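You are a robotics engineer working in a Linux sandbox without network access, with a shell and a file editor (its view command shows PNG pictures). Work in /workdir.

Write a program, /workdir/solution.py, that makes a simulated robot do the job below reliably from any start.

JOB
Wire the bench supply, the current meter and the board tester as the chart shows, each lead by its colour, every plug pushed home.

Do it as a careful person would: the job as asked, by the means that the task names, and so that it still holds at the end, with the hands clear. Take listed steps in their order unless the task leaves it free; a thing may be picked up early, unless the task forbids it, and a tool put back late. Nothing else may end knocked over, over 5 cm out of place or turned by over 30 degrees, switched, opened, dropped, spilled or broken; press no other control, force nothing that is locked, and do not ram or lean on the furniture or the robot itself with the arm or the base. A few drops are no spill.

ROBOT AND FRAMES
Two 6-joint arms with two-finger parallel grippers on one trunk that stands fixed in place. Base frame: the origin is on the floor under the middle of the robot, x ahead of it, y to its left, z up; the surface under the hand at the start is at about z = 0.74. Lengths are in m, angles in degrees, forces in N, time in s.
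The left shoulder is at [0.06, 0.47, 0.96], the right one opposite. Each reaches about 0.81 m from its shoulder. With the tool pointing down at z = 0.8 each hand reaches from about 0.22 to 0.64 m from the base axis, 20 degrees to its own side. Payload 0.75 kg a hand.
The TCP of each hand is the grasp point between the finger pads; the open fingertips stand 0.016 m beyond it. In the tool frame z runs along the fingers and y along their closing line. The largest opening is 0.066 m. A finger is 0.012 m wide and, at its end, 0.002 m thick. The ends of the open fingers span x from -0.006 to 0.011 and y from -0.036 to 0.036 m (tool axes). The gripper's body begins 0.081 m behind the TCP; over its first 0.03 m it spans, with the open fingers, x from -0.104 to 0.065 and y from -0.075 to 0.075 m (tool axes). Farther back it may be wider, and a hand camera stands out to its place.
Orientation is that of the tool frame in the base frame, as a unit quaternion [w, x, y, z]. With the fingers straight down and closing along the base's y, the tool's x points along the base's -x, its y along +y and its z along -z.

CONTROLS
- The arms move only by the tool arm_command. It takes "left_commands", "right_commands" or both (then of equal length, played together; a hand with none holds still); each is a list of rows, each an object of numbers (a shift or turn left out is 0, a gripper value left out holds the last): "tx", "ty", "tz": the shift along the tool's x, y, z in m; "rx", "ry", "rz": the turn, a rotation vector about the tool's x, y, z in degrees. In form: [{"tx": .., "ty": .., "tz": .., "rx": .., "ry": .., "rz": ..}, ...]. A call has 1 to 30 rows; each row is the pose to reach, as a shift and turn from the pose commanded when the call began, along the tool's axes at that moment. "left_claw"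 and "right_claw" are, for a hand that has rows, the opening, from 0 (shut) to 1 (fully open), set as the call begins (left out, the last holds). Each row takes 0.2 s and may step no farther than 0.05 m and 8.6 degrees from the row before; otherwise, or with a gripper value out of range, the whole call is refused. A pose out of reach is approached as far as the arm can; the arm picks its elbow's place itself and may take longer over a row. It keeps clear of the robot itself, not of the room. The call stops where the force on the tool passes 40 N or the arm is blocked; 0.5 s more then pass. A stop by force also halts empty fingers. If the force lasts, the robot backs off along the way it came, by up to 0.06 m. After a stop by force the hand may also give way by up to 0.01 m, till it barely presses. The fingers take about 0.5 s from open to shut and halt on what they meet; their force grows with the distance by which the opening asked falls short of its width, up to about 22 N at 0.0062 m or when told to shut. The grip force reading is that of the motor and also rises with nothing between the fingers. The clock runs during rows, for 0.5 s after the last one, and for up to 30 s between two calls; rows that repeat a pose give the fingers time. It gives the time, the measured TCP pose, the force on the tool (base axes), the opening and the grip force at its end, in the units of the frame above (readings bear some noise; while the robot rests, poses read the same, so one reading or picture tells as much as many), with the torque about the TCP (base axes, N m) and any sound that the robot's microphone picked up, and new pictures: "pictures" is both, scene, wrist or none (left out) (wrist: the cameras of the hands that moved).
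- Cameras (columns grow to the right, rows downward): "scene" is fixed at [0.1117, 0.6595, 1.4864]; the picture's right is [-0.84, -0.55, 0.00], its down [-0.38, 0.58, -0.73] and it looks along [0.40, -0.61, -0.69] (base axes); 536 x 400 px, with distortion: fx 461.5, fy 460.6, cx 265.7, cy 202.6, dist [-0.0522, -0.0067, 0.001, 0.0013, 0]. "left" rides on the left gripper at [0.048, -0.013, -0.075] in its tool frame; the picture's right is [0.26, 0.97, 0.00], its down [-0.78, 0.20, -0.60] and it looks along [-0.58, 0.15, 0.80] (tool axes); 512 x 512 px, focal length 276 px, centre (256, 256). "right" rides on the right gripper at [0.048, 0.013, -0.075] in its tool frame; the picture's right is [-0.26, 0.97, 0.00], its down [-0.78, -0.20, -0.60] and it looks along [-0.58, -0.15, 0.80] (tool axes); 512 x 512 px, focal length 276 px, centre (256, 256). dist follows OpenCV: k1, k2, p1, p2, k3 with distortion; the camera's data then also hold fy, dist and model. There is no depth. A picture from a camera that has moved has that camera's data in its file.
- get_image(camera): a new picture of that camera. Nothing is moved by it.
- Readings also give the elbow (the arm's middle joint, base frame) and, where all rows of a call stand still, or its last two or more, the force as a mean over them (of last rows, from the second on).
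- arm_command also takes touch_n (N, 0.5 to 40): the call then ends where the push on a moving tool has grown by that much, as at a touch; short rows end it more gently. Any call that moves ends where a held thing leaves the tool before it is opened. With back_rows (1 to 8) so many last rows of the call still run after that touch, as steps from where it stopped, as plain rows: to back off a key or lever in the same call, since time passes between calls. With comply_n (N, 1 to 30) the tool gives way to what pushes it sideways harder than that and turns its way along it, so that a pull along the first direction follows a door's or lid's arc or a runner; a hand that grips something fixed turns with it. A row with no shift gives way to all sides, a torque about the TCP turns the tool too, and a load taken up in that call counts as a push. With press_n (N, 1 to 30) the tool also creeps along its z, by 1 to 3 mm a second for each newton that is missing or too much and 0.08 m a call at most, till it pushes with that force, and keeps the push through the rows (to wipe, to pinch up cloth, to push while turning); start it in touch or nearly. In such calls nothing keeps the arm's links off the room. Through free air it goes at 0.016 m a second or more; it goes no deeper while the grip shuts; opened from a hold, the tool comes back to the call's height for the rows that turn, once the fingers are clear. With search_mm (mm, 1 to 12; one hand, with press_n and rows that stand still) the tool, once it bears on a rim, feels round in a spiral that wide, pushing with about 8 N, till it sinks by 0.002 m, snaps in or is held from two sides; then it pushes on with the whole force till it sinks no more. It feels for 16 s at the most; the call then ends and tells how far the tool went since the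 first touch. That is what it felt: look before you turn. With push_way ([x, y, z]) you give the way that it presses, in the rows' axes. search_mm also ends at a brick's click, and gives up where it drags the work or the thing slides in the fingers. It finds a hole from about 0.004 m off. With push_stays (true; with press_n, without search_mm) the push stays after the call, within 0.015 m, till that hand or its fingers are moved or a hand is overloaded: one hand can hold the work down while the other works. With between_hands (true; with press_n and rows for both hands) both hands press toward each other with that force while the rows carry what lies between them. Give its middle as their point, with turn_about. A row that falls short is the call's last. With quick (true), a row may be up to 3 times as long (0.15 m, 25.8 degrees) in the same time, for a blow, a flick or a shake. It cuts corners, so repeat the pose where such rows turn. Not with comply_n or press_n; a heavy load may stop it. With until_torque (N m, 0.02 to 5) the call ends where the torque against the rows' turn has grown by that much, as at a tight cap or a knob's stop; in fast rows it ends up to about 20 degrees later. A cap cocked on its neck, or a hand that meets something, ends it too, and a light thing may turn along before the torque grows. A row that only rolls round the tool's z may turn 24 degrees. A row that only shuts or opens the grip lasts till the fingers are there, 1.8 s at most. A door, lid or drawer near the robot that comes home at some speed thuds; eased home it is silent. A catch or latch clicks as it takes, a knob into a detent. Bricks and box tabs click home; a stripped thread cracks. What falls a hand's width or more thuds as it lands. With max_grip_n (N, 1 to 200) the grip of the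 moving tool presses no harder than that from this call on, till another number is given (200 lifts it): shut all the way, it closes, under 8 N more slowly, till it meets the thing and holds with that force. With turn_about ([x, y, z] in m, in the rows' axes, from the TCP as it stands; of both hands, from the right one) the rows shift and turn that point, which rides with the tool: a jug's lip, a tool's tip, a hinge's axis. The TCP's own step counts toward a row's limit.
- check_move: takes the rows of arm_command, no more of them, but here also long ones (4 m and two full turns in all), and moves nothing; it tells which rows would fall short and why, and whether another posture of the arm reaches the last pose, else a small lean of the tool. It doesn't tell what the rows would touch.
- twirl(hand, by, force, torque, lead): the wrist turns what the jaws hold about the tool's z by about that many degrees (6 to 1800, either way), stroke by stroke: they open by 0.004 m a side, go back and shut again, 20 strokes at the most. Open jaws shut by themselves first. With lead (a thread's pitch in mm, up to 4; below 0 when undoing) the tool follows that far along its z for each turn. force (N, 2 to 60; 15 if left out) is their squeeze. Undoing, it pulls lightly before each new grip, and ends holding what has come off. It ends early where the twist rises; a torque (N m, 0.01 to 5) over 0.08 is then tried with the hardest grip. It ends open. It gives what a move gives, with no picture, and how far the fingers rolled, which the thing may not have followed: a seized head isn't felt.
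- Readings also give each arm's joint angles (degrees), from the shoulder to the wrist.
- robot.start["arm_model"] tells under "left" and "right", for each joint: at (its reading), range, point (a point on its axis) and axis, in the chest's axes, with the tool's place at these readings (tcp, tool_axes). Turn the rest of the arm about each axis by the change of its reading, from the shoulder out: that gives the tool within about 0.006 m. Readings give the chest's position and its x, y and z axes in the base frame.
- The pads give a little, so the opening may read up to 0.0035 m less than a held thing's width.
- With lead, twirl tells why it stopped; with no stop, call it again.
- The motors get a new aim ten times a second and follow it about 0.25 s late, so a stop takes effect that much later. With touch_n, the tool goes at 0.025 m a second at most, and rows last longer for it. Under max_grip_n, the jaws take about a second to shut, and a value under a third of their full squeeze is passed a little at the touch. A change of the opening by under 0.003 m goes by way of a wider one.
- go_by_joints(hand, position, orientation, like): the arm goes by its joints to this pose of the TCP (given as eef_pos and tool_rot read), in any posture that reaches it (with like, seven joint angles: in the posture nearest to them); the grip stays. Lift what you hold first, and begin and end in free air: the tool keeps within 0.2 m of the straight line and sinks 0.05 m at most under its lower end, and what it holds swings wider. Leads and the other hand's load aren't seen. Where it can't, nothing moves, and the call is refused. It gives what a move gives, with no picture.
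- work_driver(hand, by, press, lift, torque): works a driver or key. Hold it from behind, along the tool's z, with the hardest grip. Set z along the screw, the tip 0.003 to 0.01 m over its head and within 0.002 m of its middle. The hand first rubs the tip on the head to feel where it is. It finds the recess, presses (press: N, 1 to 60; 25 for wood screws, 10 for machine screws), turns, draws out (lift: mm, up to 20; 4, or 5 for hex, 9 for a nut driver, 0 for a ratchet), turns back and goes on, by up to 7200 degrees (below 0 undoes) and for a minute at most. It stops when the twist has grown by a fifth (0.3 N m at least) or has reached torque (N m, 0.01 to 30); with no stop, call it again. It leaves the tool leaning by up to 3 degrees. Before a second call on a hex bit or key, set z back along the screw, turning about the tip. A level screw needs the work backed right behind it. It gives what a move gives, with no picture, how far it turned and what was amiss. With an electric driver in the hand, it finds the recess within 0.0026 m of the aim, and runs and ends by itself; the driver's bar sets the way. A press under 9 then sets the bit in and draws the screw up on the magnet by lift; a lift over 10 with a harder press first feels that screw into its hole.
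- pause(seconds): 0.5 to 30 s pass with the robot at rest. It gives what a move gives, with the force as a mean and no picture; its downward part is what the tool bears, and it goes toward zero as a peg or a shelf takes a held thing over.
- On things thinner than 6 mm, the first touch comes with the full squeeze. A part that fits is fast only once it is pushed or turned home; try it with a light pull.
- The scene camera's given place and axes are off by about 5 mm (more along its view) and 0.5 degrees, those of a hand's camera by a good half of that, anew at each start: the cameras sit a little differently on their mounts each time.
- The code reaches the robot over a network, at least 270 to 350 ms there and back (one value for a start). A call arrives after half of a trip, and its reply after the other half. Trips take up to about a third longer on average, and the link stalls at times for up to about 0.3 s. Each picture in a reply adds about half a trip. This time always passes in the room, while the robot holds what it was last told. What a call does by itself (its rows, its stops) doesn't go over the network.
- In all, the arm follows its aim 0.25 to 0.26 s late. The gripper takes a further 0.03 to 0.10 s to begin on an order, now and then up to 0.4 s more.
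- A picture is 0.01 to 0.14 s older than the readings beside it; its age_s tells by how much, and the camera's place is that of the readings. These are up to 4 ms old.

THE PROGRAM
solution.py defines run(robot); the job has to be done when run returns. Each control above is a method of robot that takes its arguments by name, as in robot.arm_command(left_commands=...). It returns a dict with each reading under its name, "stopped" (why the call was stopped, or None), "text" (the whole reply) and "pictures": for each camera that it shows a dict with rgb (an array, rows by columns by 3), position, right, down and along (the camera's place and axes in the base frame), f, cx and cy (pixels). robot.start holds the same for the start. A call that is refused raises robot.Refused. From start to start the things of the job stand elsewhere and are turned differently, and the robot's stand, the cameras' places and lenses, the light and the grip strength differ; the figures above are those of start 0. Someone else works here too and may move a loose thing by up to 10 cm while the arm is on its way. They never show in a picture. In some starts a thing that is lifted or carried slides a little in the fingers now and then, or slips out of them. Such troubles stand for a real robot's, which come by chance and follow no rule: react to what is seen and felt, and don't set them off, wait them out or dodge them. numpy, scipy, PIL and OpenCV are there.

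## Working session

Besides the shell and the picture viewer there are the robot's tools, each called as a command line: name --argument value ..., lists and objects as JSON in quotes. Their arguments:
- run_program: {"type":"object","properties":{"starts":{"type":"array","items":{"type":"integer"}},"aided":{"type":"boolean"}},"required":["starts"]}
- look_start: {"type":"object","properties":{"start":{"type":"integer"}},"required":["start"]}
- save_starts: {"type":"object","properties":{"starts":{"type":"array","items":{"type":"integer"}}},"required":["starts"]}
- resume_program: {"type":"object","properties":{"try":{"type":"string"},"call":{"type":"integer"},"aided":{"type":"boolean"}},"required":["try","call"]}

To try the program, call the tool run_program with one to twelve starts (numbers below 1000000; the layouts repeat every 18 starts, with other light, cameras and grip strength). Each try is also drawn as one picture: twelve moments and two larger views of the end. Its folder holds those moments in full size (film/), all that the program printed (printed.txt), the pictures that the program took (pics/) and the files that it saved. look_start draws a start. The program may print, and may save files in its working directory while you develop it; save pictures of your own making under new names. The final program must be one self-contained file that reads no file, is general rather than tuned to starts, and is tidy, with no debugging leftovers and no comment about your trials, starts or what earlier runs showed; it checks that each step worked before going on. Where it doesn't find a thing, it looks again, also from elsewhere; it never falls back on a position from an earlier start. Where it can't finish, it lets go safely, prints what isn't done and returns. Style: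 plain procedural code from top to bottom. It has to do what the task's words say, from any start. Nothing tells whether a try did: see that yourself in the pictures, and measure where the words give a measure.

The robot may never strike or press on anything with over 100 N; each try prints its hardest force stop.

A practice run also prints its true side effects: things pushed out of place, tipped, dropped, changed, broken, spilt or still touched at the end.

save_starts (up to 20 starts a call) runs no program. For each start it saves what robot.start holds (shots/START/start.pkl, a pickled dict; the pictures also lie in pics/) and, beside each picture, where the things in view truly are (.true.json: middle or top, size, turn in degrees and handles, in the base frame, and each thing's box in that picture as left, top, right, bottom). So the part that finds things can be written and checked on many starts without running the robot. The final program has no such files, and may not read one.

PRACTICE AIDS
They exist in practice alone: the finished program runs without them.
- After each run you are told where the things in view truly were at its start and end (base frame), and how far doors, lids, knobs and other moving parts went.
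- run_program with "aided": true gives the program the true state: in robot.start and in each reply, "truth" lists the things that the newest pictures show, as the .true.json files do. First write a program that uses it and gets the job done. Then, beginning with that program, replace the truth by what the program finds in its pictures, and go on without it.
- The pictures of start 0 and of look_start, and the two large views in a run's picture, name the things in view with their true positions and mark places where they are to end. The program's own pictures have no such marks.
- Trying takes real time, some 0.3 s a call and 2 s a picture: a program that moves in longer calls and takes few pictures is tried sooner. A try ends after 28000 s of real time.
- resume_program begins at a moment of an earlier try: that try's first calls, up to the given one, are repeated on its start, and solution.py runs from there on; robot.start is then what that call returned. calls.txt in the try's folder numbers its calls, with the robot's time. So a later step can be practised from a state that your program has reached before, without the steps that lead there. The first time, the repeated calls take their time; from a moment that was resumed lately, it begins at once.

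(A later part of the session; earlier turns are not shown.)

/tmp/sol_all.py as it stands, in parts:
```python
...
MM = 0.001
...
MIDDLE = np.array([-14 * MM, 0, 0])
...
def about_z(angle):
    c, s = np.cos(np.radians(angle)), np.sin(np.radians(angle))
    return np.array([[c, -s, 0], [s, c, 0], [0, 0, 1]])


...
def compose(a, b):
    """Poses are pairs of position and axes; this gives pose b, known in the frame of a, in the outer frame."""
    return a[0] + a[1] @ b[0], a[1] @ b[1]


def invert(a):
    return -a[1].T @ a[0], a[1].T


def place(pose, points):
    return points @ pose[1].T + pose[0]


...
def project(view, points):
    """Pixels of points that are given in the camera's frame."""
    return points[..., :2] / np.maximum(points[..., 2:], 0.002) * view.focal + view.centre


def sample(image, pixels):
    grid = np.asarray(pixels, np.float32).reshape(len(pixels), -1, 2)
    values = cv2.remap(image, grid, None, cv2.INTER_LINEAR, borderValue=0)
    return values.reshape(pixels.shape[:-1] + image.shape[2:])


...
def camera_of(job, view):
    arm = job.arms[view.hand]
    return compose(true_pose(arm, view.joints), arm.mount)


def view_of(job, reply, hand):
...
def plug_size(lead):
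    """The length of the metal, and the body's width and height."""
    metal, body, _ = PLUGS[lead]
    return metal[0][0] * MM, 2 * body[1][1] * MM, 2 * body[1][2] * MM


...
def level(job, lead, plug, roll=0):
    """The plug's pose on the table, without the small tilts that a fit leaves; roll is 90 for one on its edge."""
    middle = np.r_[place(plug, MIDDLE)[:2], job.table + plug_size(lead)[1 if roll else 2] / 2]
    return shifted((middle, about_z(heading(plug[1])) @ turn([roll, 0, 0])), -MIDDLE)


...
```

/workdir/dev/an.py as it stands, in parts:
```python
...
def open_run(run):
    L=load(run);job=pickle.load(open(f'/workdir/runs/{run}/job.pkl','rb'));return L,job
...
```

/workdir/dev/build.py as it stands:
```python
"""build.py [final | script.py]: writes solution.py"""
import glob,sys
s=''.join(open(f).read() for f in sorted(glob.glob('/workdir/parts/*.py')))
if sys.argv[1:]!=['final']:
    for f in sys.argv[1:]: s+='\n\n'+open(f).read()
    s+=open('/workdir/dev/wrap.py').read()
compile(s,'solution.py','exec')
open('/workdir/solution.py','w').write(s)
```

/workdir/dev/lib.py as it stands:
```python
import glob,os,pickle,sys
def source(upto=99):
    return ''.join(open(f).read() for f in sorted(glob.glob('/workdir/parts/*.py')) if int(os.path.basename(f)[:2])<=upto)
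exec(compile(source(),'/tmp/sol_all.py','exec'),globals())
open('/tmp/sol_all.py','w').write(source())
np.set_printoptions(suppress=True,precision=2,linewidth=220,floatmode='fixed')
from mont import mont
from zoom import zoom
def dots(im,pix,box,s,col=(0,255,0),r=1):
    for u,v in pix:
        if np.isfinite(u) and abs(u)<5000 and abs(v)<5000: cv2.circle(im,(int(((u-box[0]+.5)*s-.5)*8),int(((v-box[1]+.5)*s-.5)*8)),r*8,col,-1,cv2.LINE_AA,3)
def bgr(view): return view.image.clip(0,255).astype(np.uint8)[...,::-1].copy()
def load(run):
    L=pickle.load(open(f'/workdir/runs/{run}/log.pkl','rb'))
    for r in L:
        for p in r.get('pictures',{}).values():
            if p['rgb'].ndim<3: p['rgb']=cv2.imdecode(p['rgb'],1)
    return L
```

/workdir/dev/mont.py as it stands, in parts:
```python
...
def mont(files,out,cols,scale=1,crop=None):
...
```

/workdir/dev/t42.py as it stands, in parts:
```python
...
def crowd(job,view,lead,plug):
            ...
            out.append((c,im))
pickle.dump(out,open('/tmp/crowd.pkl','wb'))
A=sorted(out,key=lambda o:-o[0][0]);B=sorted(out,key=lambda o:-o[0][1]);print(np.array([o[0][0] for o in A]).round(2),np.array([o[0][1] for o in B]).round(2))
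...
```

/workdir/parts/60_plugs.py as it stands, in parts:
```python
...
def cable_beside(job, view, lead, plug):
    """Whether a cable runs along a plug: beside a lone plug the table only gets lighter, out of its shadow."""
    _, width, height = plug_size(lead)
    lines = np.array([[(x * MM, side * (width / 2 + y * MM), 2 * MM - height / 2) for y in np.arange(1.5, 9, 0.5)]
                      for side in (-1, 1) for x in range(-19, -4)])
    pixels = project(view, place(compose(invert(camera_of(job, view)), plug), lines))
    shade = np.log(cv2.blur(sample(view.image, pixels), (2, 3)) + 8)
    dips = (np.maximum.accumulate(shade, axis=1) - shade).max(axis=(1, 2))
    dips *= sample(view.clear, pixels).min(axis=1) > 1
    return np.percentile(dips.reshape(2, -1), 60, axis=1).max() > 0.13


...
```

View /workdir/v/a.png

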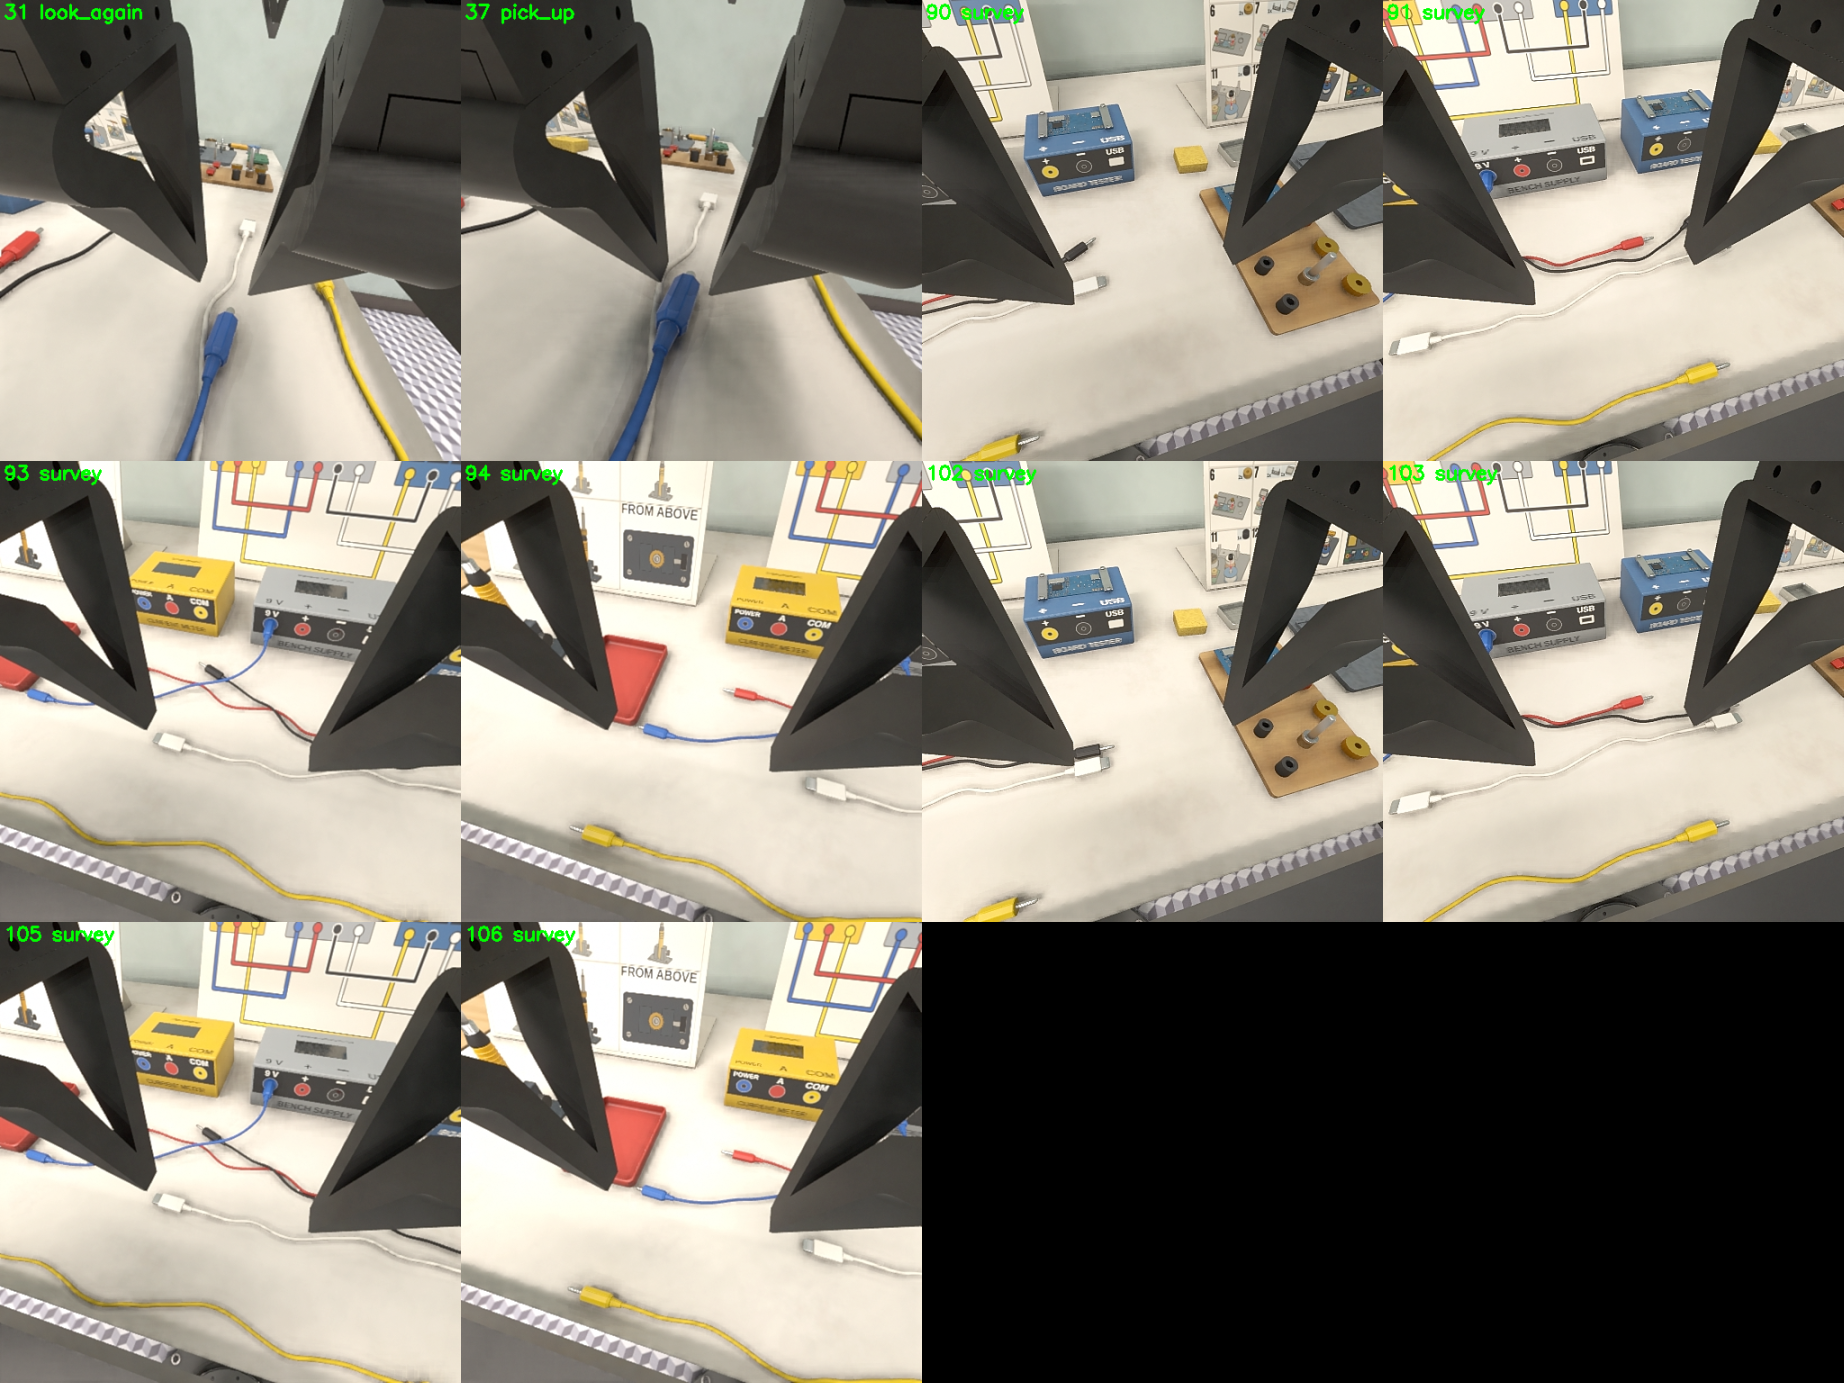

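```bash
cd /workdir; cat > dev/t43.py <<'E'
from an import *
ims=[]
for run,i,x,y,h in (('019_start10',31,278.6,-67.9,-98),('017_start28',222,278.2,-68.9,-98)):
    L,job=open_run(run);r=L[i];vars(job).update(vars(pickle.loads(r['state'])));view=view_of(job,r,'left');lead='blue'
    plug=level(job,lead,(np.array([x,y,746])*MM,about_z(h)));_,width,height=plug_size(lead)
    lines=np.array([[(x*MM,y*MM,2*MM-height/2) for y in np.arange(18,-18,-0.25)] for x in np.arange(10,-45,-.25)])
    px=project(view,place(compose(invert(camera_of(job,view)),plug),lines));im=sample(view.image,px)
    im=cv2.resize((255*(im[...,::-1]/im.max())**1.5).astype(np.uint8),None,fx=3,fy=3)
    for yy in (7.4,14.4,-7.4,-14.4): cv2.line(im,(int((18-yy)*12),15*12),(int((18-yy)*12),29*12),(0,255,0))
    ims.append(im)
    for xx in (-5,-9,-13,-17):
        l=np.array([(xx*MM,y*MM,2*MM-height/2) for y in np.arange(6,15,0.5)]);print(xx,np.log(sample(view.image,project(view,place(compose(invert(camera_of(job,view)),plug),l))[None])[0,:,0]+8).round(2))
mont(ims,'v/a.png',2)
E
python3 dev/t43.py
```

```text
-5 [4.24 4.35 4.56 4.61 4.60 4.61 4.60 4.62 4.78 4.98 5.10 5.18 5.22 5.21 5.11 4.94 5.00 5.03]
-9 [4.20 4.34 4.48 4.45 4.44 4.46 4.58 4.78 4.91 4.97 5.05 5.10 5.03 4.95 4.97 4.99 5.01 5.03]
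-13 [4.19 4.33 4.28 4.12 4.37 4.54 4.68 4.83 4.94 4.98 4.93 4.91 4.97 5.01 5.02 5.02 5.03 5.06]
-17 [4.18 4.27 4.32 4.34 4.54 4.73 4.91 5.05 5.03 4.93 4.95 4.98 5.00 5.01 5.02 5.05 5.08 5.12]
-5 [4.35 4.42 4.71 4.96 4.93 4.94 4.96 4.94 4.85 4.92 5.17 5.27 5.32 5.28 5.11 5.12 5.19 5.22]
-9 [4.30 4.38 4.64 4.85 4.86 4.82 4.58 5.05 5.21 5.25 5.28 5.25 5.13 5.08 5.20 5.19 5.20 5.21]
-13 [4.29 4.31 4.72 5.01 4.96 4.98 5.09 5.17 5.21 5.20 5.11 4.94 5.18 5.15 5.18 5.20 5.21 5.23]
-17 [4.27 4.30 4.56 4.92 5.10 5.17 5.20 5.21 5.16 4.99 5.10 5.16 5.19 5.20 5.22 5.23 5.25 5.27]
```

View /workdir/v/a.png

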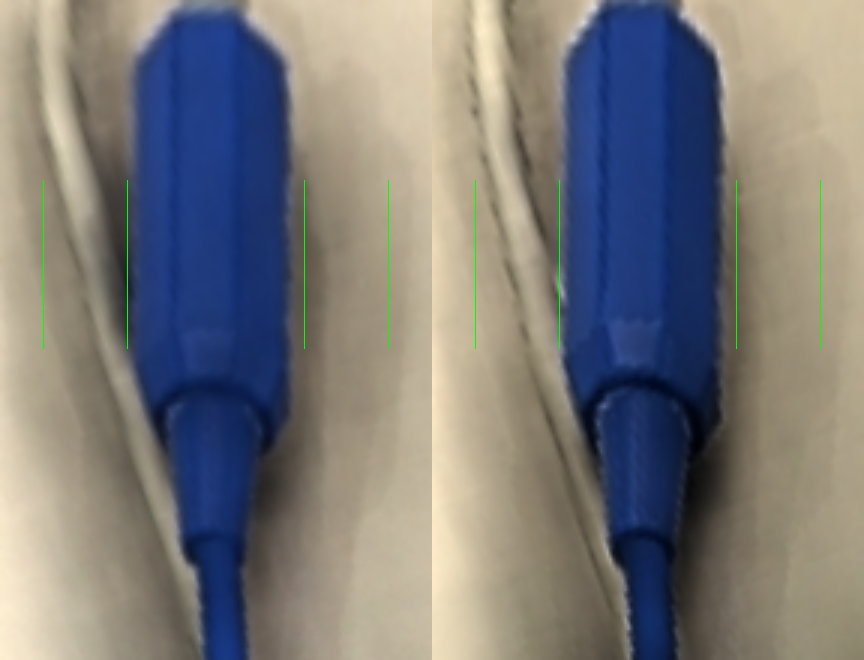

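```bash
cd /workdir; cat > dev/t44.py <<'E'
"""caches the rectified surroundings of each plug that was about to be picked up"""
from an import *
import re
out=[]
for run in [r[5:] for r in sorted(glob.glob('runs/01[679]_*')+glob.glob('runs/02*'))]:
    L,job=open_run(run);T=open(f'runs/{run}/events.txt').read().split('\n');lead=None
    for k,l in enumerate(T):
        w=l.split()
        if len(w)>2 and w[1] in('take','plug_in'): lead=w[2].split('-')[0]
        if len(w)>2 and w[1]=='pick_up':
            i=int(w[0])-1;r=L[i]
            if not r.get('pictures') or 'state' not in r: continue
            m=re.search(r'-> \(([-\d.]+),([-\d.]+),([-\d.]+) h(-?\d+)',T[k-1-('cable_b' in T[k-1])])
            if not m: continue
            vars(job).update(vars(pickle.loads(r['state'])));h=list(r['pictures'])[0]
            plug=np.array([float(m[j]) for j in(1,2,3)])*MM,about_z(float(m[4]))
            v=view_of(job,r,h);_,width,height=plug_size(lead);T_=compose(invert(camera_of(job,v)),plug)
            lines=np.array([[(x*MM,side*(width/2+y*MM),2*MM-height/2) for y in np.arange(0,12,0.5)] for side in(-1,1) for x in range(-26,6)])
            px=project(v,place(T_,lines));p=project(v,place(T_,MIDDLE))
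            im=cv2.resize(cv2.getRectSubPix(bgr(v),(120,120),(float(p[0]),float(p[1])))[::-1,::-1].copy(),None,fx=1.4,fy=1.4)
            out.append((f'{run[1:3]}_{run[9:]}:{i}',sample(v.image,px).reshape(2,32,24,3),sample(v.clear,px).reshape(2,32,24),im))
pickle.dump(out,open('/tmp/crowd.pkl','wb'))
E
python3 dev/t44.py; cat > dev/t45.py <<'E'
from an import *
out=pickle.load(open('/tmp/crowd.pkl','rb'))
P=['19_10:31','17_28:222','16_10:218','17_2:404','17_7:302','16_10:99','17_5:293']
def m(o,x0,x1,y0,y1,bl,pc):
    im=o[1][:,x0+26:x1+26,int(y0*2):int(y1*2)];ok=o[2][:,x0+26:x1+26,int(y0*2):int(y1*2)].min(axis=2)>1
    sh=np.log(np.array([cv2.blur(a,bl) for a in im])+8)
    d=(np.maximum.accumulate(sh,axis=2)-sh).max(axis=(2,3))*ok
    return np.percentile(d,pc,axis=1).max()
R=[]
for x0,x1 in((-19,-4),(-22,0),(-16,0)):
  for y0,y1 in((1.5,9),(2,10),(1,8)):
    for bl in((1,1),(1,2),(2,1)):
      for pc in(30,50,70):
        v=np.array([m(o,x0,x1,y0,y1,bl,pc) for o in out]);pos=[v[[o[0] for o in out].index(p)] for p in P]
        R.append(((v>0.8*min(pos)).sum(),x0,x1,y0,y1,bl,pc,np.round(pos,2)))
for r in sorted(R,key=lambda r:r[0])[:10]: print(r)
r=sorted(R,key=lambda r:r[0])[0];v=np.array([m(o,*r[1:7]) for o in out]);ims=[]
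for k in np.argsort(-v)[:50]:
    im=out[k][3].copy();cv2.putText(im,f'{out[k][0]} {v[k]:.2f}',(2,14),0,.5,(0,160,0),2);ims.append(im)
mont(ims,'v/a.png',10,1)
E
python3 dev/t45.py
```

```text
(np.int64(25), -16, 0, 2, 10, (2, 1), 30, array([0.14, 0.18, 0.17, 0.44, 1.50, 0.30, 0.30], dtype=float32))
(np.int64(26), -16, 0, 2, 10, (1, 1), 30, array([0.18, 0.22, 0.20, 0.62, 1.55, 0.91, 0.50], dtype=float32))
(np.int64(27), -19, -4, 2, 10, (1, 1), 50, array([0.19, 0.23, 0.21, 0.85, 1.55, 1.82, 1.28], dtype=float32))
(np.int64(27), -19, -4, 2, 10, (1, 2), 30, array([0.16, 0.20, 0.17, 0.72, 1.50, 1.74, 1.18], dtype=float32))
(np.int64(27), -19, -4, 2, 10, (1, 2), 50, array([0.18, 0.22, 0.19, 0.89, 1.52, 1.78, 1.27], dtype=float32))
(np.int64(27), -19, -4, 2, 10, (2, 1), 30, array([0.13, 0.18, 0.16, 0.45, 1.47, 1.54, 1.11], dtype=float32))
(np.int64(27), -19, -4, 2, 10, (2, 1), 50, array([0.14, 0.19, 0.17, 0.53, 1.51, 1.67, 1.25], dtype=float32))
(np.int64(27), -22, 0, 2, 10, (1, 1), 30, array([0.19, 0.22, 0.19, 0.66, 1.53, 1.40, 0.85], dtype=float32))
(np.int64(27), -22, 0, 2, 10, (1, 1), 50, array([0.23, 0.25, 0.21, 0.84, 1.59, 1.72, 1.21], dtype=float32))
(np.int64(27), -22, 0, 2, 10, (1, 2), 30, array([0.17, 0.22, 0.17, 0.67, 1.50, 1.53, 1.01], dtype=float32))
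```

View /workdir/v/a.png

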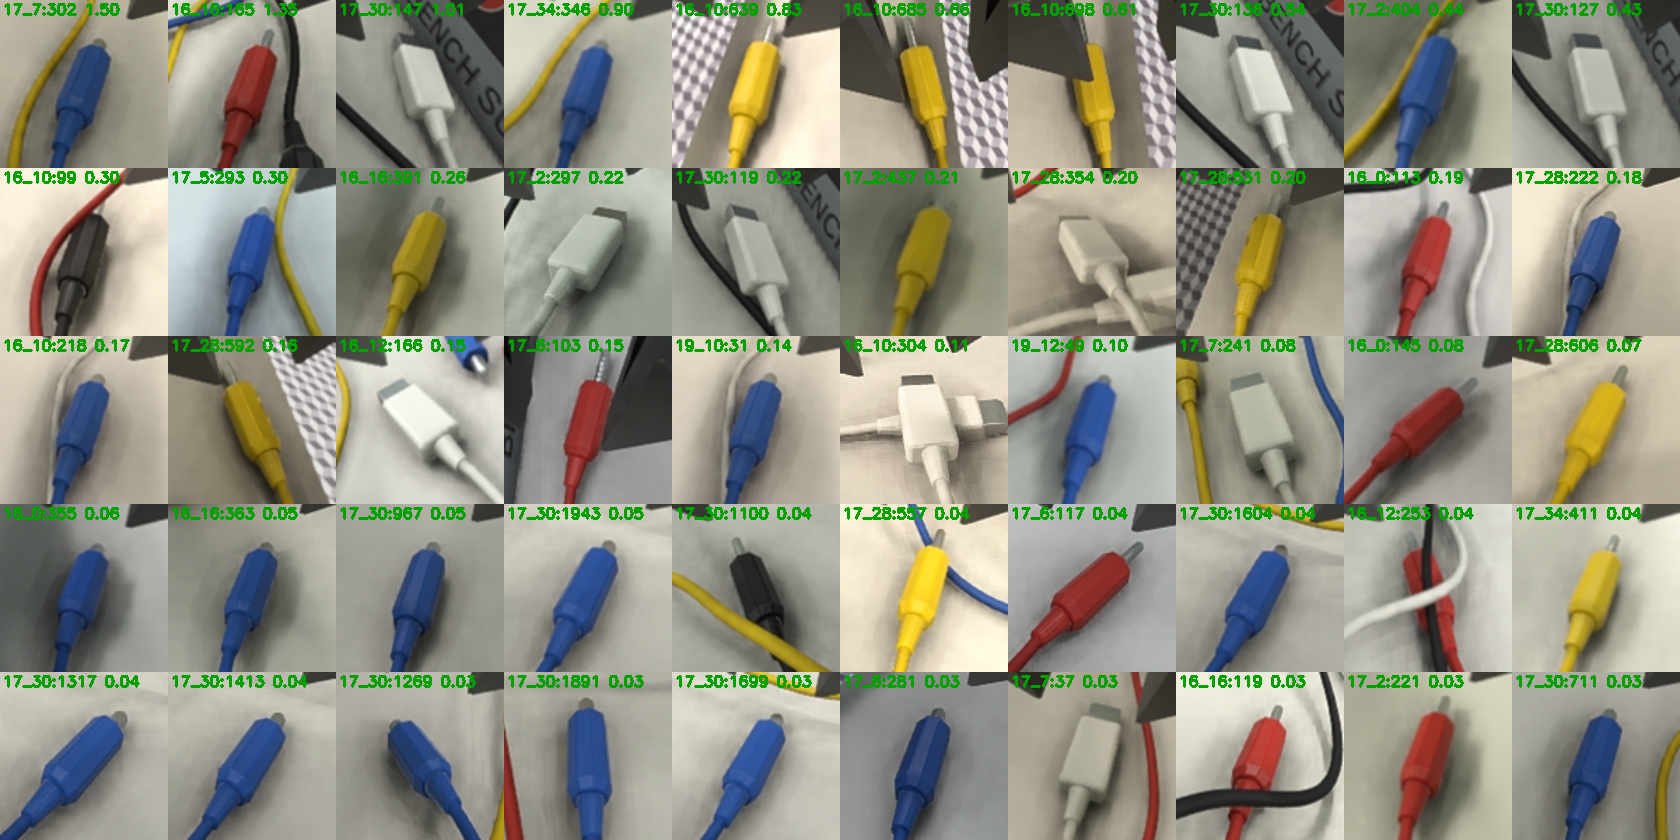

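```bash
cd /workdir; python3 - <<'E'
def sub(p,a,b):
    s=open(p).read();assert s.count(a)==1,(p,a,s.count(a));open(p,'w').write(s.replace(a,b))
P='parts/60_plugs.py'
sub(P,'np.arange(1.5, 9, 0.5)]','np.arange(2, 10, 0.5)]')
sub(P,'np.log(cv2.blur(sample(view.image, pixels), (2, 3)) + 8)','np.log(sample(view.image, pixels) + 8)')
sub(P,'np.percentile(dips.reshape(2, -1), 60, axis=1).max() > 0.13','np.median(dips.reshape(2, -1), axis=1).max() > 0.13')
E
python3 dev/build.py; cp -r parts /tmp/parts_020
```

```text
(no output)
```

run_program --starts '[19,22,8,9,11,13,32,15,35,46,48]'

```text
start 19: the program ran to its end; ended at 1381 s after 611 calls; force stops 0; side effects: none; picture: runs/020_start19/film.png
truly, at the start (base frame, m): yellow patch lead middle [0.274, -0.129, 0.743]; yellow patch plug middle [0.286, 0.102, 0.747], turned 0.0 degrees; yellow patch plug middle [0.243, -0.359, 0.746], turned -7.0 degrees; blue patch lead middle [0.297, 0.079, 0.743]; blue patch plug middle [0.302, 0.247, 0.746], turned -1.0 degrees; blue patch plug middle [0.288, -0.089, 0.747], turned 2.0 degrees; white patch lead middle [0.339, -0.162, 0.743]; white patch plug middle [0.388, -0.004, 0.745], turned -30.0 degrees; white patch plug middle [0.336, -0.329, 0.744], turned 5.0 degrees; red patch lead middle [0.368, -0.081, 0.743]; red patch plug middle [0.36, 0.091, 0.746], turned 4.0 degrees; red patch plug middle [0.373, -0.253, 0.746], turned 2.0 degrees; black patch lead middle [0.419, -0.195, 0.743]; black patch plug middle [0.433, -0.024, 0.746], turned -5.0 degrees; black patch plug middle [0.405, -0.367, 0.746], turned -5.0 degrees; scrap tray middle [0.385, 0.35, 0.749], turned -90.0 degrees
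truly, at the end (base frame, m): yellow patch lead middle [0.457, -0.089, 0.784]; yellow patch plug middle [0.479, 0.109, 0.784], turned -89.0 degrees; yellow patch plug middle [0.478, -0.23, 0.784], turned 90.0 degrees; blue patch lead middle [0.399, 0.1, 0.769]; blue patch plug middle [0.476, 0.2, 0.785], turned -90.0 degrees; blue patch plug middle [0.476, 0.008, 0.784], turned 90.0 degrees; white patch lead middle [0.44, -0.222, 0.808]; white patch plug middle [0.475, -0.125, 0.784], turned -92.0 degrees; white patch plug middle [0.475, -0.32, 0.784], turned 90.0 degrees; red patch lead middle [0.399, 0.059, 0.765]; red patch plug middle [0.479, 0.155, 0.784], turned -90.0 degrees; red patch plug middle [0.479, -0.036, 0.784], turned 90.0 degrees; black patch lead middle [0.447, -0.186, 0.783]; black patch plug middle [0.479, -0.08, 0.784], turned -90.0 degrees; black patch plug middle [0.479, -0.275, 0.784], turned 90.0 degrees; black spacer middle [0.253, -0.453, 0.757], turned -90.0 degrees
All five leads are plugged home.
snapped 10 calls 612 cpu 76

start 22: the program ran to its end; ended at 1932 s after 838 calls; force stops 0; side effects: none; picture: runs/020_start22/film.png
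truly, at the start (base frame, m): yellow patch lead middle [0.309, 0.184, 0.742]; yellow patch plug middle [0.31, 0.418, 0.746], turned 0.0 degrees; yellow patch plug middle [0.308, -0.05, 0.746], turned 0.0 degrees; blue patch lead middle [0.334, 0.177, 0.743]; blue patch plug middle [0.324, 0.346, 0.746], turned 3.0 degrees; blue patch plug middle [0.343, 0.009, 0.746], turned 3.0 degrees; white patch lead middle [0.386, -0.056, 0.742]; white patch plug middle [0.379, 0.113, 0.744], turned 2.0 degrees; white patch plug middle [0.392, -0.224, 0.744], turned 2.0 degrees; red patch lead middle [0.463, 0.229, 0.743]; red patch plug middle [0.504, 0.397, 0.746], turned -14.0 degrees; red patch plug middle [0.421, 0.062, 0.746], turned -14.0 degrees; black patch lead middle [0.455, 0.027, 0.743]; black patch plug middle [0.495, 0.195, 0.746], turned -13.0 degrees; black patch plug middle [0.415, -0.14, 0.746], turned -13.0 degrees; scrap tray middle [0.435, 0.5, 0.749], turned -90.0 degrees
truly, at the end (base frame, m): yellow patch lead middle [0.444, 0.091, 0.768]; yellow patch plug middle [0.529, 0.26, 0.784], turned -90.0 degrees; blue patch lead middle [0.449, 0.259, 0.768]; blue patch plug middle [0.526, 0.35, 0.784], turned -90.0 degrees; blue patch plug middle [0.526, 0.158, 0.784], turned 90.0 degrees; white patch lead middle [0.449, -0.071, 0.768]; white patch plug middle [0.526, 0.024, 0.784], turned -90.0 degrees; red patch lead middle [0.45, 0.208, 0.764]; red patch plug middle [0.529, 0.305, 0.784], turned -89.0 degrees; red patch plug middle [0.529, 0.114, 0.784], turned 90.0 degrees; black patch plug middle [0.529, 0.07, 0.784], turned -90.0 degrees; reel spindle middle [0.325, -0.345, 0.776], turned -90.0 degrees; brass thumb nut middle [0.303, -0.389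, 0.754], turned -90.0 degrees; brass thumb nut middle [0.353, -0.389, 0.754], turned -90.0 degrees; black spacer middle [0.303, -0.303, 0.757], turned -90.0 degrees; black spacer middle [0.349, -0.303, 0.757], turned -90.0 degrees
All five leads are plugged home.
snapped 10 calls 839 cpu 104

start 8: the program ran to its end; ended at 1287 s after 532 calls; force stops 0; side effects: none; picture: runs/020_start8/film.png
truly, at the start (base frame, m): yellow patch lead middle [0.288, -0.045, 0.743]; yellow patch plug middle [0.304, 0.186, 0.746], turned -4.0 degrees; yellow patch plug middle [0.266, -0.275, 0.746], turned -7.0 degrees; blue patch lead middle [0.268, 0.044, 0.743]; blue patch plug middle [0.273, 0.21, 0.746], turned -3.0 degrees; blue patch plug middle [0.266, -0.124, 0.746], turned 0.0 degrees; white patch lead middle [0.348, -0.017, 0.742]; white patch plug middle [0.354, 0.152, 0.744], turned -2.0 degrees; white patch plug middle [0.343, -0.185, 0.744], turned -2.0 degrees; red patch lead middle [0.374, 0.078, 0.743]; red patch plug middle [0.351, 0.249, 0.746], turned 7.0 degrees; red patch plug middle [0.392, -0.093, 0.746], turned 7.0 degrees; black patch lead middle [0.449, -0.068, 0.743]; black patch plug middle [0.441, 0.104, 0.746], turned 3.0 degrees; black patch plug middle [0.457, -0.241, 0.746], turned 3.0 degrees; black spacer middle [0.299, -0.403, 0.757], turned -90.0 degrees
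truly, at the end (base frame, m): yellow patch lead middle [0.395, -0.009, 0.765]; yellow patch plug middle [0.479, 0.16, 0.784], turned -90.0 degrees; yellow patch plug middle [0.479, -0.18, 0.784], turned 90.0 degrees; blue patch lead middle [0.397, 0.153, 0.772]; blue patch plug middle [0.476, 0.25, 0.784], turned -89.0 degrees; blue patch plug middle [0.475, 0.058, 0.785], turned 91.0 degrees; white patch lead middle [0.4, -0.169, 0.766]; white patch plug middle [0.476, -0.076, 0.784], turned -90.0 degrees; red patch lead middle [0.398, 0.109, 0.767]; red patch plug middle [0.479, 0.205, 0.784], turned -90.0 degrees; red patch plug middle [0.479, 0.014, 0.784], turned 90.0 degrees; black patch lead middle [0.401, -0.126, 0.764]; black patch plug middle [0.479, -0.03, 0.784], turned -90.0 degrees; reel spindle middle [0.275, -0.445, 0.776], turned -90.0 degrees; black spacer middle [0.299, -0.403, 0.757], turned -90.0 degrees; black spacer middle [0.253, -0.403, 0.757], turned -90.0 degrees
All five leads are plugged home.
snapped 10 calls 533 cpu 73

start 9: the program ran to its end; ended at 1073 s after 439 calls; force stops 0; side effects: none; picture: runs/020_start9/film.png
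truly, at the start (base frame, m): yellow patch lead middle [0.271, 0.049, 0.742]; yellow patch plug middle [0.257, 0.281, 0.746], turned 4.0 degrees; yellow patch plug middle [0.286, -0.184, 0.746], turned 3.0 degrees; blue patch lead middle [0.257, 0.011, 0.744]; blue patch plug middle [0.258, 0.181, 0.746], turned 0.0 degrees; blue patch plug middle [0.252, -0.159, 0.746], turned -3.0 degrees; white patch lead middle [0.312, -0.16, 0.742]; white patch plug middle [0.349, 0.004, 0.744], turned -13.0 degrees; white patch plug middle [0.275, -0.325, 0.744], turned -13.0 degrees; red patch lead middle [0.38, 0.073, 0.744]; red patch plug middle [0.392, 0.245, 0.746], turned -3.0 degrees; red patch plug middle [0.372, -0.099, 0.746], turned -1.0 degrees; black patch lead middle [0.373, 0.011, 0.743]; black patch plug middle [0.329, 0.178, 0.746], turned 15.0 degrees; black patch plug middle [0.416, -0.156, 0.746], turned 15.0 degrees; black spacer middle [0.299, -0.403, 0.757], turned -90.0 degrees
truly, at the end (base frame, m): yellow patch lead middle [0.396, -0.01, 0.763]; yellow patch plug middle [0.479, 0.16, 0.784], turned -90.0 degrees; yellow patch plug middle [0.479, -0.18, 0.784], turned 90.0 degrees; blue patch lead middle [0.397, 0.153, 0.773]; blue patch plug middle [0.476, 0.25, 0.785], turned -90.0 degrees; blue patch plug middle [0.476, 0.058, 0.785], turned 90.0 degrees; white patch lead middle [0.4, -0.171, 0.767]; white patch plug middle [0.475, -0.076, 0.784], turned -90.0 degrees; white patch plug middle [0.476, -0.27, 0.784], turned 90.0 degrees; red patch lead middle [0.431, 0.076, 0.771]; red patch plug middle [0.479, 0.205, 0.784], turned -89.0 degrees; red patch plug middle [0.479, 0.014, 0.784], turned 91.0 degrees; black patch lead middle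 [0.427, -0.098, 0.773]; black patch plug middle [0.479, -0.03, 0.784], turned -90.0 degrees; black patch plug middle [0.479, -0.225, 0.784], turned 89.0 degrees; reel spindle middle [0.275, -0.445, 0.776], turned -90.0 degrees
All five leads are plugged home.
snapped 10 calls 440 cpu 65

start 11: the program ran to its end; ended at 1338 s after 565 calls; force stops 1, the hardest at 40 N; side effects: none; picture: runs/020_start11/film.png
truly, at the start (base frame, m): yellow patch lead middle [0.229, -0.069, 0.742]; yellow patch plug middle [0.242, 0.164, 0.746], turned -3.0 degrees; yellow patch plug middle [0.217, -0.303, 0.746], turned -3.0 degrees; blue patch lead middle [0.282, 0.021, 0.743]; blue patch plug middle [0.303, 0.189, 0.746], turned -7.0 degrees; blue patch plug middle [0.26, -0.146, 0.746], turned -7.0 degrees; white patch lead middle [0.4, -0.063, 0.742]; white patch plug middle [0.408, 0.106, 0.744], turned -3.0 degrees; white patch plug middle [0.391, -0.231, 0.744], turned -3.0 degrees; red patch lead middle [0.392, 0.134, 0.743]; red patch plug middle [0.406, 0.306, 0.746], turned -3.0 degrees; red patch plug middle [0.385, -0.038, 0.746], turned -4.0 degrees; black patch lead middle [0.436, -0.154, 0.743]; black patch plug middle [0.449, 0.018, 0.746], turned -4.0 degrees; black patch plug middle [0.424, -0.326, 0.746], turned -4.0 degrees; scrap tray middle [0.385, 0.4, 0.749], turned -90.0 degrees
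truly, at the end (base frame, m): yellow patch lead middle [0.394, -0.008, 0.768]; yellow patch plug middle [0.479, 0.16, 0.784], turned -90.0 degrees; yellow patch plug middle [0.479, -0.18, 0.784], turned 90.0 degrees; blue patch lead middle [0.398, 0.153, 0.771]; blue patch plug middle [0.476, 0.25, 0.784], turned -90.0 degrees; blue patch plug middle [0.476, 0.058, 0.785], turned 90.0 degrees; white patch lead middle [0.402, -0.167, 0.768]; white patch plug middle [0.475, -0.076, 0.784], turned -90.0 degrees; white patch plug middle [0.475, -0.27, 0.784], turned 90.0 degrees; red patch lead middle [0.398, 0.107, 0.768]; red patch plug middle [0.479, 0.205, 0.784], turned -90.0 degrees; red patch plug middle [0.479, 0.014, 0.784], turned 90.0 degrees; black patch lead middle [0.401, -0.127, 0.763]; black patch plug middle [0.479, -0.03, 0.784], turned -90.0 degrees; black patch plug middle [0.479, -0.225, 0.784], turned 90.0 degrees; reel spindle middle [0.275, -0.445, 0.776], turned -90.0 degrees
All five leads are plugged home.
snapped 10 calls 566 cpu 74

start 13: the program ran to its end; ended at 1195 s after 505 calls; force stops 0; side effects: none; picture: runs/020_start13/film.png
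truly, at the start (base frame, m): yellow patch lead middle [0.237, -0.025, 0.742]; yellow patch plug middle [0.255, 0.208, 0.746], turned -4.0 degrees; yellow patch plug middle [0.219, -0.259, 0.746], turned -4.0 degrees; blue patch lead middle [0.319, 0.128, 0.746]; blue patch plug middle [0.288, 0.293, 0.746], turned 10.0 degrees; blue patch plug middle [0.365, -0.033, 0.747], turned 21.0 degrees; white patch lead middle [0.341, -0.118, 0.742]; white patch plug middle [0.343, 0.051, 0.744], turned 0.0 degrees; white patch plug middle [0.339, -0.286, 0.744], turned -1.0 degrees; red patch lead middle [0.395, 0.071, 0.742]; red patch plug middle [0.416, 0.242, 0.746], turned -5.0 degrees; red patch plug middle [0.383, -0.1, 0.746], turned -5.0 degrees; black patch lead middle [0.421, -0.005, 0.743]; black patch plug middle [0.413, 0.167, 0.746], turned 2.0 degrees; black patch plug middle [0.428, -0.177, 0.746], turned 2.0 degrees; black spacer middle [0.299, -0.403, 0.757], turned -90.0 degrees
truly, at the end (base frame, m): yellow patch lead middle [0.393, -0.009, 0.769]; yellow patch plug middle [0.479, 0.16, 0.784], turned -90.0 degrees; yellow patch plug middle [0.479, -0.18, 0.784], turned 90.0 degrees; blue patch lead middle [0.398, 0.152, 0.77]; blue patch plug middle [0.476, 0.25, 0.784], turned -89.0 degrees; blue patch plug middle [0.476, 0.058, 0.784], turned 91.0 degrees; white patch lead middle [0.399, -0.172, 0.769]; white patch plug middle [0.475, -0.076, 0.784], turned -90.0 degrees; white patch plug middle [0.475, -0.27, 0.784], turned 90.0 degrees; red patch lead middle [0.398, 0.109, 0.767]; red patch plug middle [0.479, 0.205, 0.784], turned -90.0 degrees; red patch plug middle [0.479, 0.014, 0.784], turned 90.0 degrees; black patch lead middle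 [0.399, -0.125, 0.767]; black patch plug middle [0.479, -0.03, 0.784], turned -90.0 degrees; black patch plug middle [0.479, -0.225, 0.784], turned 89.0 degrees; reel spindle middle [0.275, -0.445, 0.776], turned -90.0 degrees
All five leads are plugged home.
snapped 10 calls 506 cpu 71

start 32: the program ran to its end; ended at 1376 s after 527 calls; force stops 0; side effects: none; picture: runs/020_start32/film.png
truly, at the start (base frame, m): yellow patch lead middle [0.276, 0.013, 0.744]; yellow patch plug middle [0.306, 0.242, 0.746], turned -8.0 degrees; yellow patch plug middle [0.242, -0.216, 0.746], turned -11.0 degrees; blue patch lead middle [0.276, 0.008, 0.744]; blue patch plug middle [0.278, 0.176, 0.746], turned -1.0 degrees; blue patch plug middle [0.273, -0.161, 0.746], turned -3.0 degrees; white patch lead middle [0.351, -0.135, 0.742]; white patch plug middle [0.345, 0.034, 0.744], turned 2.0 degrees; white patch plug middle [0.357, -0.304, 0.744], turned 2.0 degrees; red patch lead middle [0.424, 0.032, 0.743]; red patch plug middle [0.4, 0.203, 0.746], turned 8.0 degrees; red patch plug middle [0.448, -0.138, 0.746], turned 8.0 degrees; black patch lead middle [0.4, -0.062, 0.744]; black patch plug middle [0.427, 0.108, 0.746], turned -5.0 degrees; black patch plug middle [0.369, -0.231, 0.746], turned -9.0 degrees; scrap tray middle [0.385, 0.4, 0.749], turned -90.0 degrees
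truly, at the end (base frame, m): yellow patch lead middle [0.397, -0.012, 0.767]; yellow patch plug middle [0.479, 0.16, 0.784], turned -90.0 degrees; yellow patch plug middle [0.479, -0.18, 0.784], turned 90.0 degrees; blue patch lead middle [0.411, 0.145, 0.769]; blue patch plug middle [0.476, 0.25, 0.784], turned -90.0 degrees; blue patch plug middle [0.476, 0.058, 0.784], turned 91.0 degrees; white patch lead middle [0.399, -0.171, 0.769]; white patch plug middle [0.475, -0.076, 0.784], turned -90.0 degrees; white patch plug middle [0.476, -0.27, 0.784], turned 90.0 degrees; red patch lead middle [0.401, 0.107, 0.763]; red patch plug middle [0.479, 0.205, 0.784], turned -90.0 degrees; black patch lead middle [0.4, -0.126, 0.767]; black patch plug middle [0.479, -0.225, 0.784], turned 90.0 degrees; reel spindle middle [0.275, -0.445, 0.776], turned -90.0 degrees; black spacer middle [0.299, -0.403, 0.757], turned -90.0 degrees; black spacer middle [0.253, -0.403, 0.757], turned -90.0 degrees
All five leads are plugged home.
snapped 10 calls 528 cpu 79

start 15: the program ran to its end; ended at 1149 s after 501 calls; force stops 2, the hardest at 40 N; side effects: none; picture: runs/020_start15/film.png
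truly, at the start (base frame, m): yellow patch lead middle [0.287, -0.061, 0.742]; yellow patch plug middle [0.339, 0.167, 0.746], turned -13.0 degrees; yellow patch plug middle [0.235, -0.289, 0.746], turned -13.0 degrees; blue patch lead middle [0.281, 0.143, 0.743]; blue patch plug middle [0.299, 0.309, 0.746], turned -2.0 degrees; blue patch plug middle [0.22, -0.01, 0.746], turned -34.0 degrees; white patch lead middle [0.345, -0.155, 0.742]; white patch plug middle [0.319, 0.011, 0.744], turned 9.0 degrees; white patch plug middle [0.371, -0.322, 0.744], turned 9.0 degrees; red patch lead middle [0.41, 0.027, 0.743]; red patch plug middle [0.446, 0.195, 0.746], turned -12.0 degrees; red patch plug middle [0.377, -0.141, 0.746], turned -10.0 degrees; black patch lead middle [0.417, -0.057, 0.744]; black patch plug middle [0.404, 0.115, 0.747], turned 2.0 degrees; black patch plug middle [0.427, -0.228, 0.746], turned 3.0 degrees; black spacer middle [0.253, -0.403, 0.757], turned -90.0 degrees
truly, at the end (base frame, m): yellow patch lead middle [0.394, -0.009, 0.767]; yellow patch plug middle [0.479, 0.16, 0.784], turned -90.0 degrees; yellow patch plug middle [0.479, -0.18, 0.784], turned 90.0 degrees; blue patch lead middle [0.398, 0.153, 0.771]; blue patch plug middle [0.476, 0.25, 0.785], turned -90.0 degrees; white patch lead middle [0.399, -0.172, 0.769]; white patch plug middle [0.476, -0.076, 0.784], turned -90.0 degrees; white patch plug middle [0.476, -0.27, 0.784], turned 90.0 degrees; red patch lead middle [0.399, 0.106, 0.767]; red patch plug middle [0.479, 0.205, 0.784], turned -90.0 degrees; black patch lead middle [0.399, -0.126, 0.767]; black patch plug middle [0.479, -0.225, 0.784], turned 89.0 degrees; reel spindle middle [0.275, -0.445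, 0.776], turned -90.0 degrees; black spacer middle [0.299, -0.403, 0.757], turned -90.0 degrees; black spacer middle [0.253, -0.403, 0.757], turned -90.0 degrees; red toe clamp middle [0.345, -0.406, 0.757], turned -90.0 degrees
All five leads are plugged home.
snapped 10 calls 502 cpu 66

start 35: the program ran to its end; ended at 3229 s after 975 calls; force stops 1, the hardest at 40 N; side effects: none; picture: runs/020_start35/film.png
truly, at the start (base frame, m): yellow patch lead middle [0.308, 0.147, 0.742]; yellow patch plug middle [0.249, 0.373, 0.746], turned 15.0 degrees; yellow patch plug middle [0.372, -0.078, 0.746], turned 15.0 degrees; blue patch lead middle [0.324, 0.214, 0.744]; blue patch plug middle [0.308, 0.378, 0.746], turned 17.0 degrees; blue patch plug middle [0.281, 0.055, 0.746], turned -25.0 degrees; white patch lead middle [0.397, -0.058, 0.742]; white patch plug middle [0.362, 0.107, 0.744], turned 12.0 degrees; white patch plug middle [0.436, -0.222, 0.744], turned 15.0 degrees; red patch lead middle [0.364, 0.205, 0.743]; red patch plug middle [0.34, 0.376, 0.746], turned 8.0 degrees; red patch plug middle [0.387, 0.035, 0.746], turned 8.0 degrees; black patch lead middle [0.423, 0.017, 0.744]; black patch plug middle [0.442, 0.187, 0.746], turned -5.0 degrees; black patch plug middle [0.377, -0.147, 0.746], turned -25.0 degrees; red toe clamp middle [0.345, -0.306, 0.757], turned -90.0 degrees
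truly, at the end (base frame, m): yellow patch lead middle [0.398, 0.092, 0.759]; yellow patch plug middle [0.479, 0.26, 0.784], turned -90.0 degrees; yellow patch plug middle [0.479, -0.08, 0.784], turned 90.0 degrees; blue patch lead middle [0.41, 0.249, 0.761]; blue patch plug middle [0.476, 0.35, 0.784], turned -90.0 degrees; blue patch plug middle [0.476, 0.158, 0.784], turned 90.0 degrees; white patch lead middle [0.369, -0.022, 0.766]; white patch plug middle [0.475, 0.023, 0.784], turned -87.0 degrees; white patch plug middle [0.326, -0.027, 0.748], turned 64.0 degrees; red patch lead middle [0.404, 0.208, 0.766]; red patch plug middle [0.479, 0.305, 0.784], turned -90.0 degrees; red patch plug middle [0.479, 0.114, 0.784], turned 90.0 degrees; black patch lead middle [0.394, 0.069, 0.768]; black patch plug middle [0.419, 0.183, 0.746], turned -35.0 degrees; black patch plug middle [0.479, 0.07, 0.784], turned 90.0 degrees; reel spindle middle [0.275, -0.345, 0.776], turned -90.0 degrees
Not plugged home: black at the tester, white at the tester
snapped 8 calls 976 cpu 213

start 46: the program ran to its end; ended at 1180 s after 511 calls; force stops 2, the hardest at 40 N; side effects: none; picture: runs/020_start46/film.png
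truly, at the start (base frame, m): yellow patch lead middle [0.209, 0.108, 0.742]; yellow patch plug middle [0.208, 0.341, 0.746], turned 0.0 degrees; yellow patch plug middle [0.21, -0.127, 0.746], turned 0.0 degrees; blue patch lead middle [0.319, 0.114, 0.743]; blue patch plug middle [0.328, 0.284, 0.746], turned -8.0 degrees; blue patch plug middle [0.28, -0.051, 0.746], turned -8.0 degrees; white patch lead middle [0.287, -0.035, 0.742]; white patch plug middle [0.304, 0.133, 0.744], turned -6.0 degrees; white patch plug middle [0.27, -0.203, 0.744], turned -6.0 degrees; red patch lead middle [0.405, 0.063, 0.743]; red patch plug middle [0.399, 0.235, 0.746], turned -1.0 degrees; red patch plug middle [0.435, -0.106, 0.746], turned 15.0 degrees; black patch lead middle [0.406, -0.038, 0.744]; black patch plug middle [0.422, 0.134, 0.746], turned -2.0 degrees; black patch plug middle [0.387, -0.209, 0.746], turned -6.0 degrees; scrap tray middle [0.385, 0.4, 0.749], turned -90.0 degrees
truly, at the end (base frame, m): yellow patch lead middle [0.393, -0.009, 0.77]; yellow patch plug middle [0.479, 0.16, 0.784], turned -90.0 degrees; blue patch lead middle [0.396, 0.152, 0.77]; blue patch plug middle [0.476, 0.25, 0.784], turned -90.0 degrees; blue patch plug middle [0.476, 0.058, 0.784], turned 90.0 degrees; white patch lead middle [0.398, -0.169, 0.77]; white patch plug middle [0.475, -0.076, 0.784], turned -90.0 degrees; white patch plug middle [0.475, -0.269, 0.784], turned 87.0 degrees; red patch lead middle [0.398, 0.108, 0.768]; red patch plug middle [0.479, 0.205, 0.784], turned -90.0 degrees; red patch plug middle [0.479, 0.014, 0.784], turned 90.0 degrees; black patch lead middle [0.399, -0.126, 0.768]; black patch plug middle [0.479, -0.03, 0.784], turned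 -90.0 degrees; black patch plug middle [0.479, -0.225, 0.784], turned 90.0 degrees; reel spindle middle [0.275, -0.445, 0.776], turned -90.0 degrees; black spacer middle [0.299, -0.403, 0.757], turned -90.0 degrees
All five leads are plugged home.
snapped 10 calls 512 cpu 64

start 48: the program ran to its end; ended at 1510 s after 583 calls; force stops 0; side effects: none; picture: runs/020_start48/film.png
truly, at the start (base frame, m): yellow patch lead middle [0.284, 0.012, 0.742]; yellow patch plug middle [0.306, 0.244, 0.746], turned -5.0 degrees; yellow patch plug middle [0.262, -0.221, 0.746], turned -6.0 degrees; blue patch lead middle [0.352, 0.141, 0.743]; blue patch plug middle [0.356, 0.31, 0.746], turned -2.0 degrees; blue patch plug middle [0.347, -0.028, 0.746], turned -2.0 degrees; white patch lead middle [0.436, -0.164, 0.743]; white patch plug middle [0.455, 0.003, 0.746], turned -6.0 degrees; white patch plug middle [0.417, -0.332, 0.744], turned -7.0 degrees; red patch lead middle [0.372, 0.032, 0.743]; red patch plug middle [0.386, 0.204, 0.746], turned -4.0 degrees; red patch plug middle [0.359, -0.139, 0.746], turned -4.0 degrees; black patch lead middle [0.45, -0.012, 0.743]; black patch plug middle [0.437, 0.159, 0.746], turned 0.0 degrees; black patch plug middle [0.471, -0.183, 0.746], turned 7.0 degrees; black spacer middle [0.299, -0.403, 0.757], turned -90.0 degrees
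truly, at the end (base frame, m): yellow patch lead middle [0.393, -0.009, 0.769]; yellow patch plug middle [0.479, 0.16, 0.784], turned -90.0 degrees; yellow patch plug middle [0.479, -0.18, 0.784], turned 90.0 degrees; blue patch lead middle [0.398, 0.154, 0.77]; blue patch plug middle [0.476, 0.25, 0.784], turned -90.0 degrees; blue patch plug middle [0.476, 0.058, 0.784], turned 90.0 degrees; white patch lead middle [0.399, -0.171, 0.769]; white patch plug middle [0.475, -0.076, 0.784], turned -90.0 degrees; white patch plug middle [0.475, -0.27, 0.784], turned 90.0 degrees; red patch lead middle [0.398, 0.109, 0.767]; red patch plug middle [0.479, 0.205, 0.784], turned -90.0 degrees; red patch plug middle [0.479, 0.014, 0.784], turned 90.0 degrees; black patch lead middle [0.399, -0.124, 0.767]; black patch plug middle [0.479, -0.03, 0.784], turned -90.0 degrees; black patch plug middle [0.479, -0.225, 0.784], turned 90.0 degrees; reel spindle middle [0.275, -0.445, 0.776], turned -90.0 degrees
All five leads are plugged home.
snapped 10 calls 584 cpu 87
```

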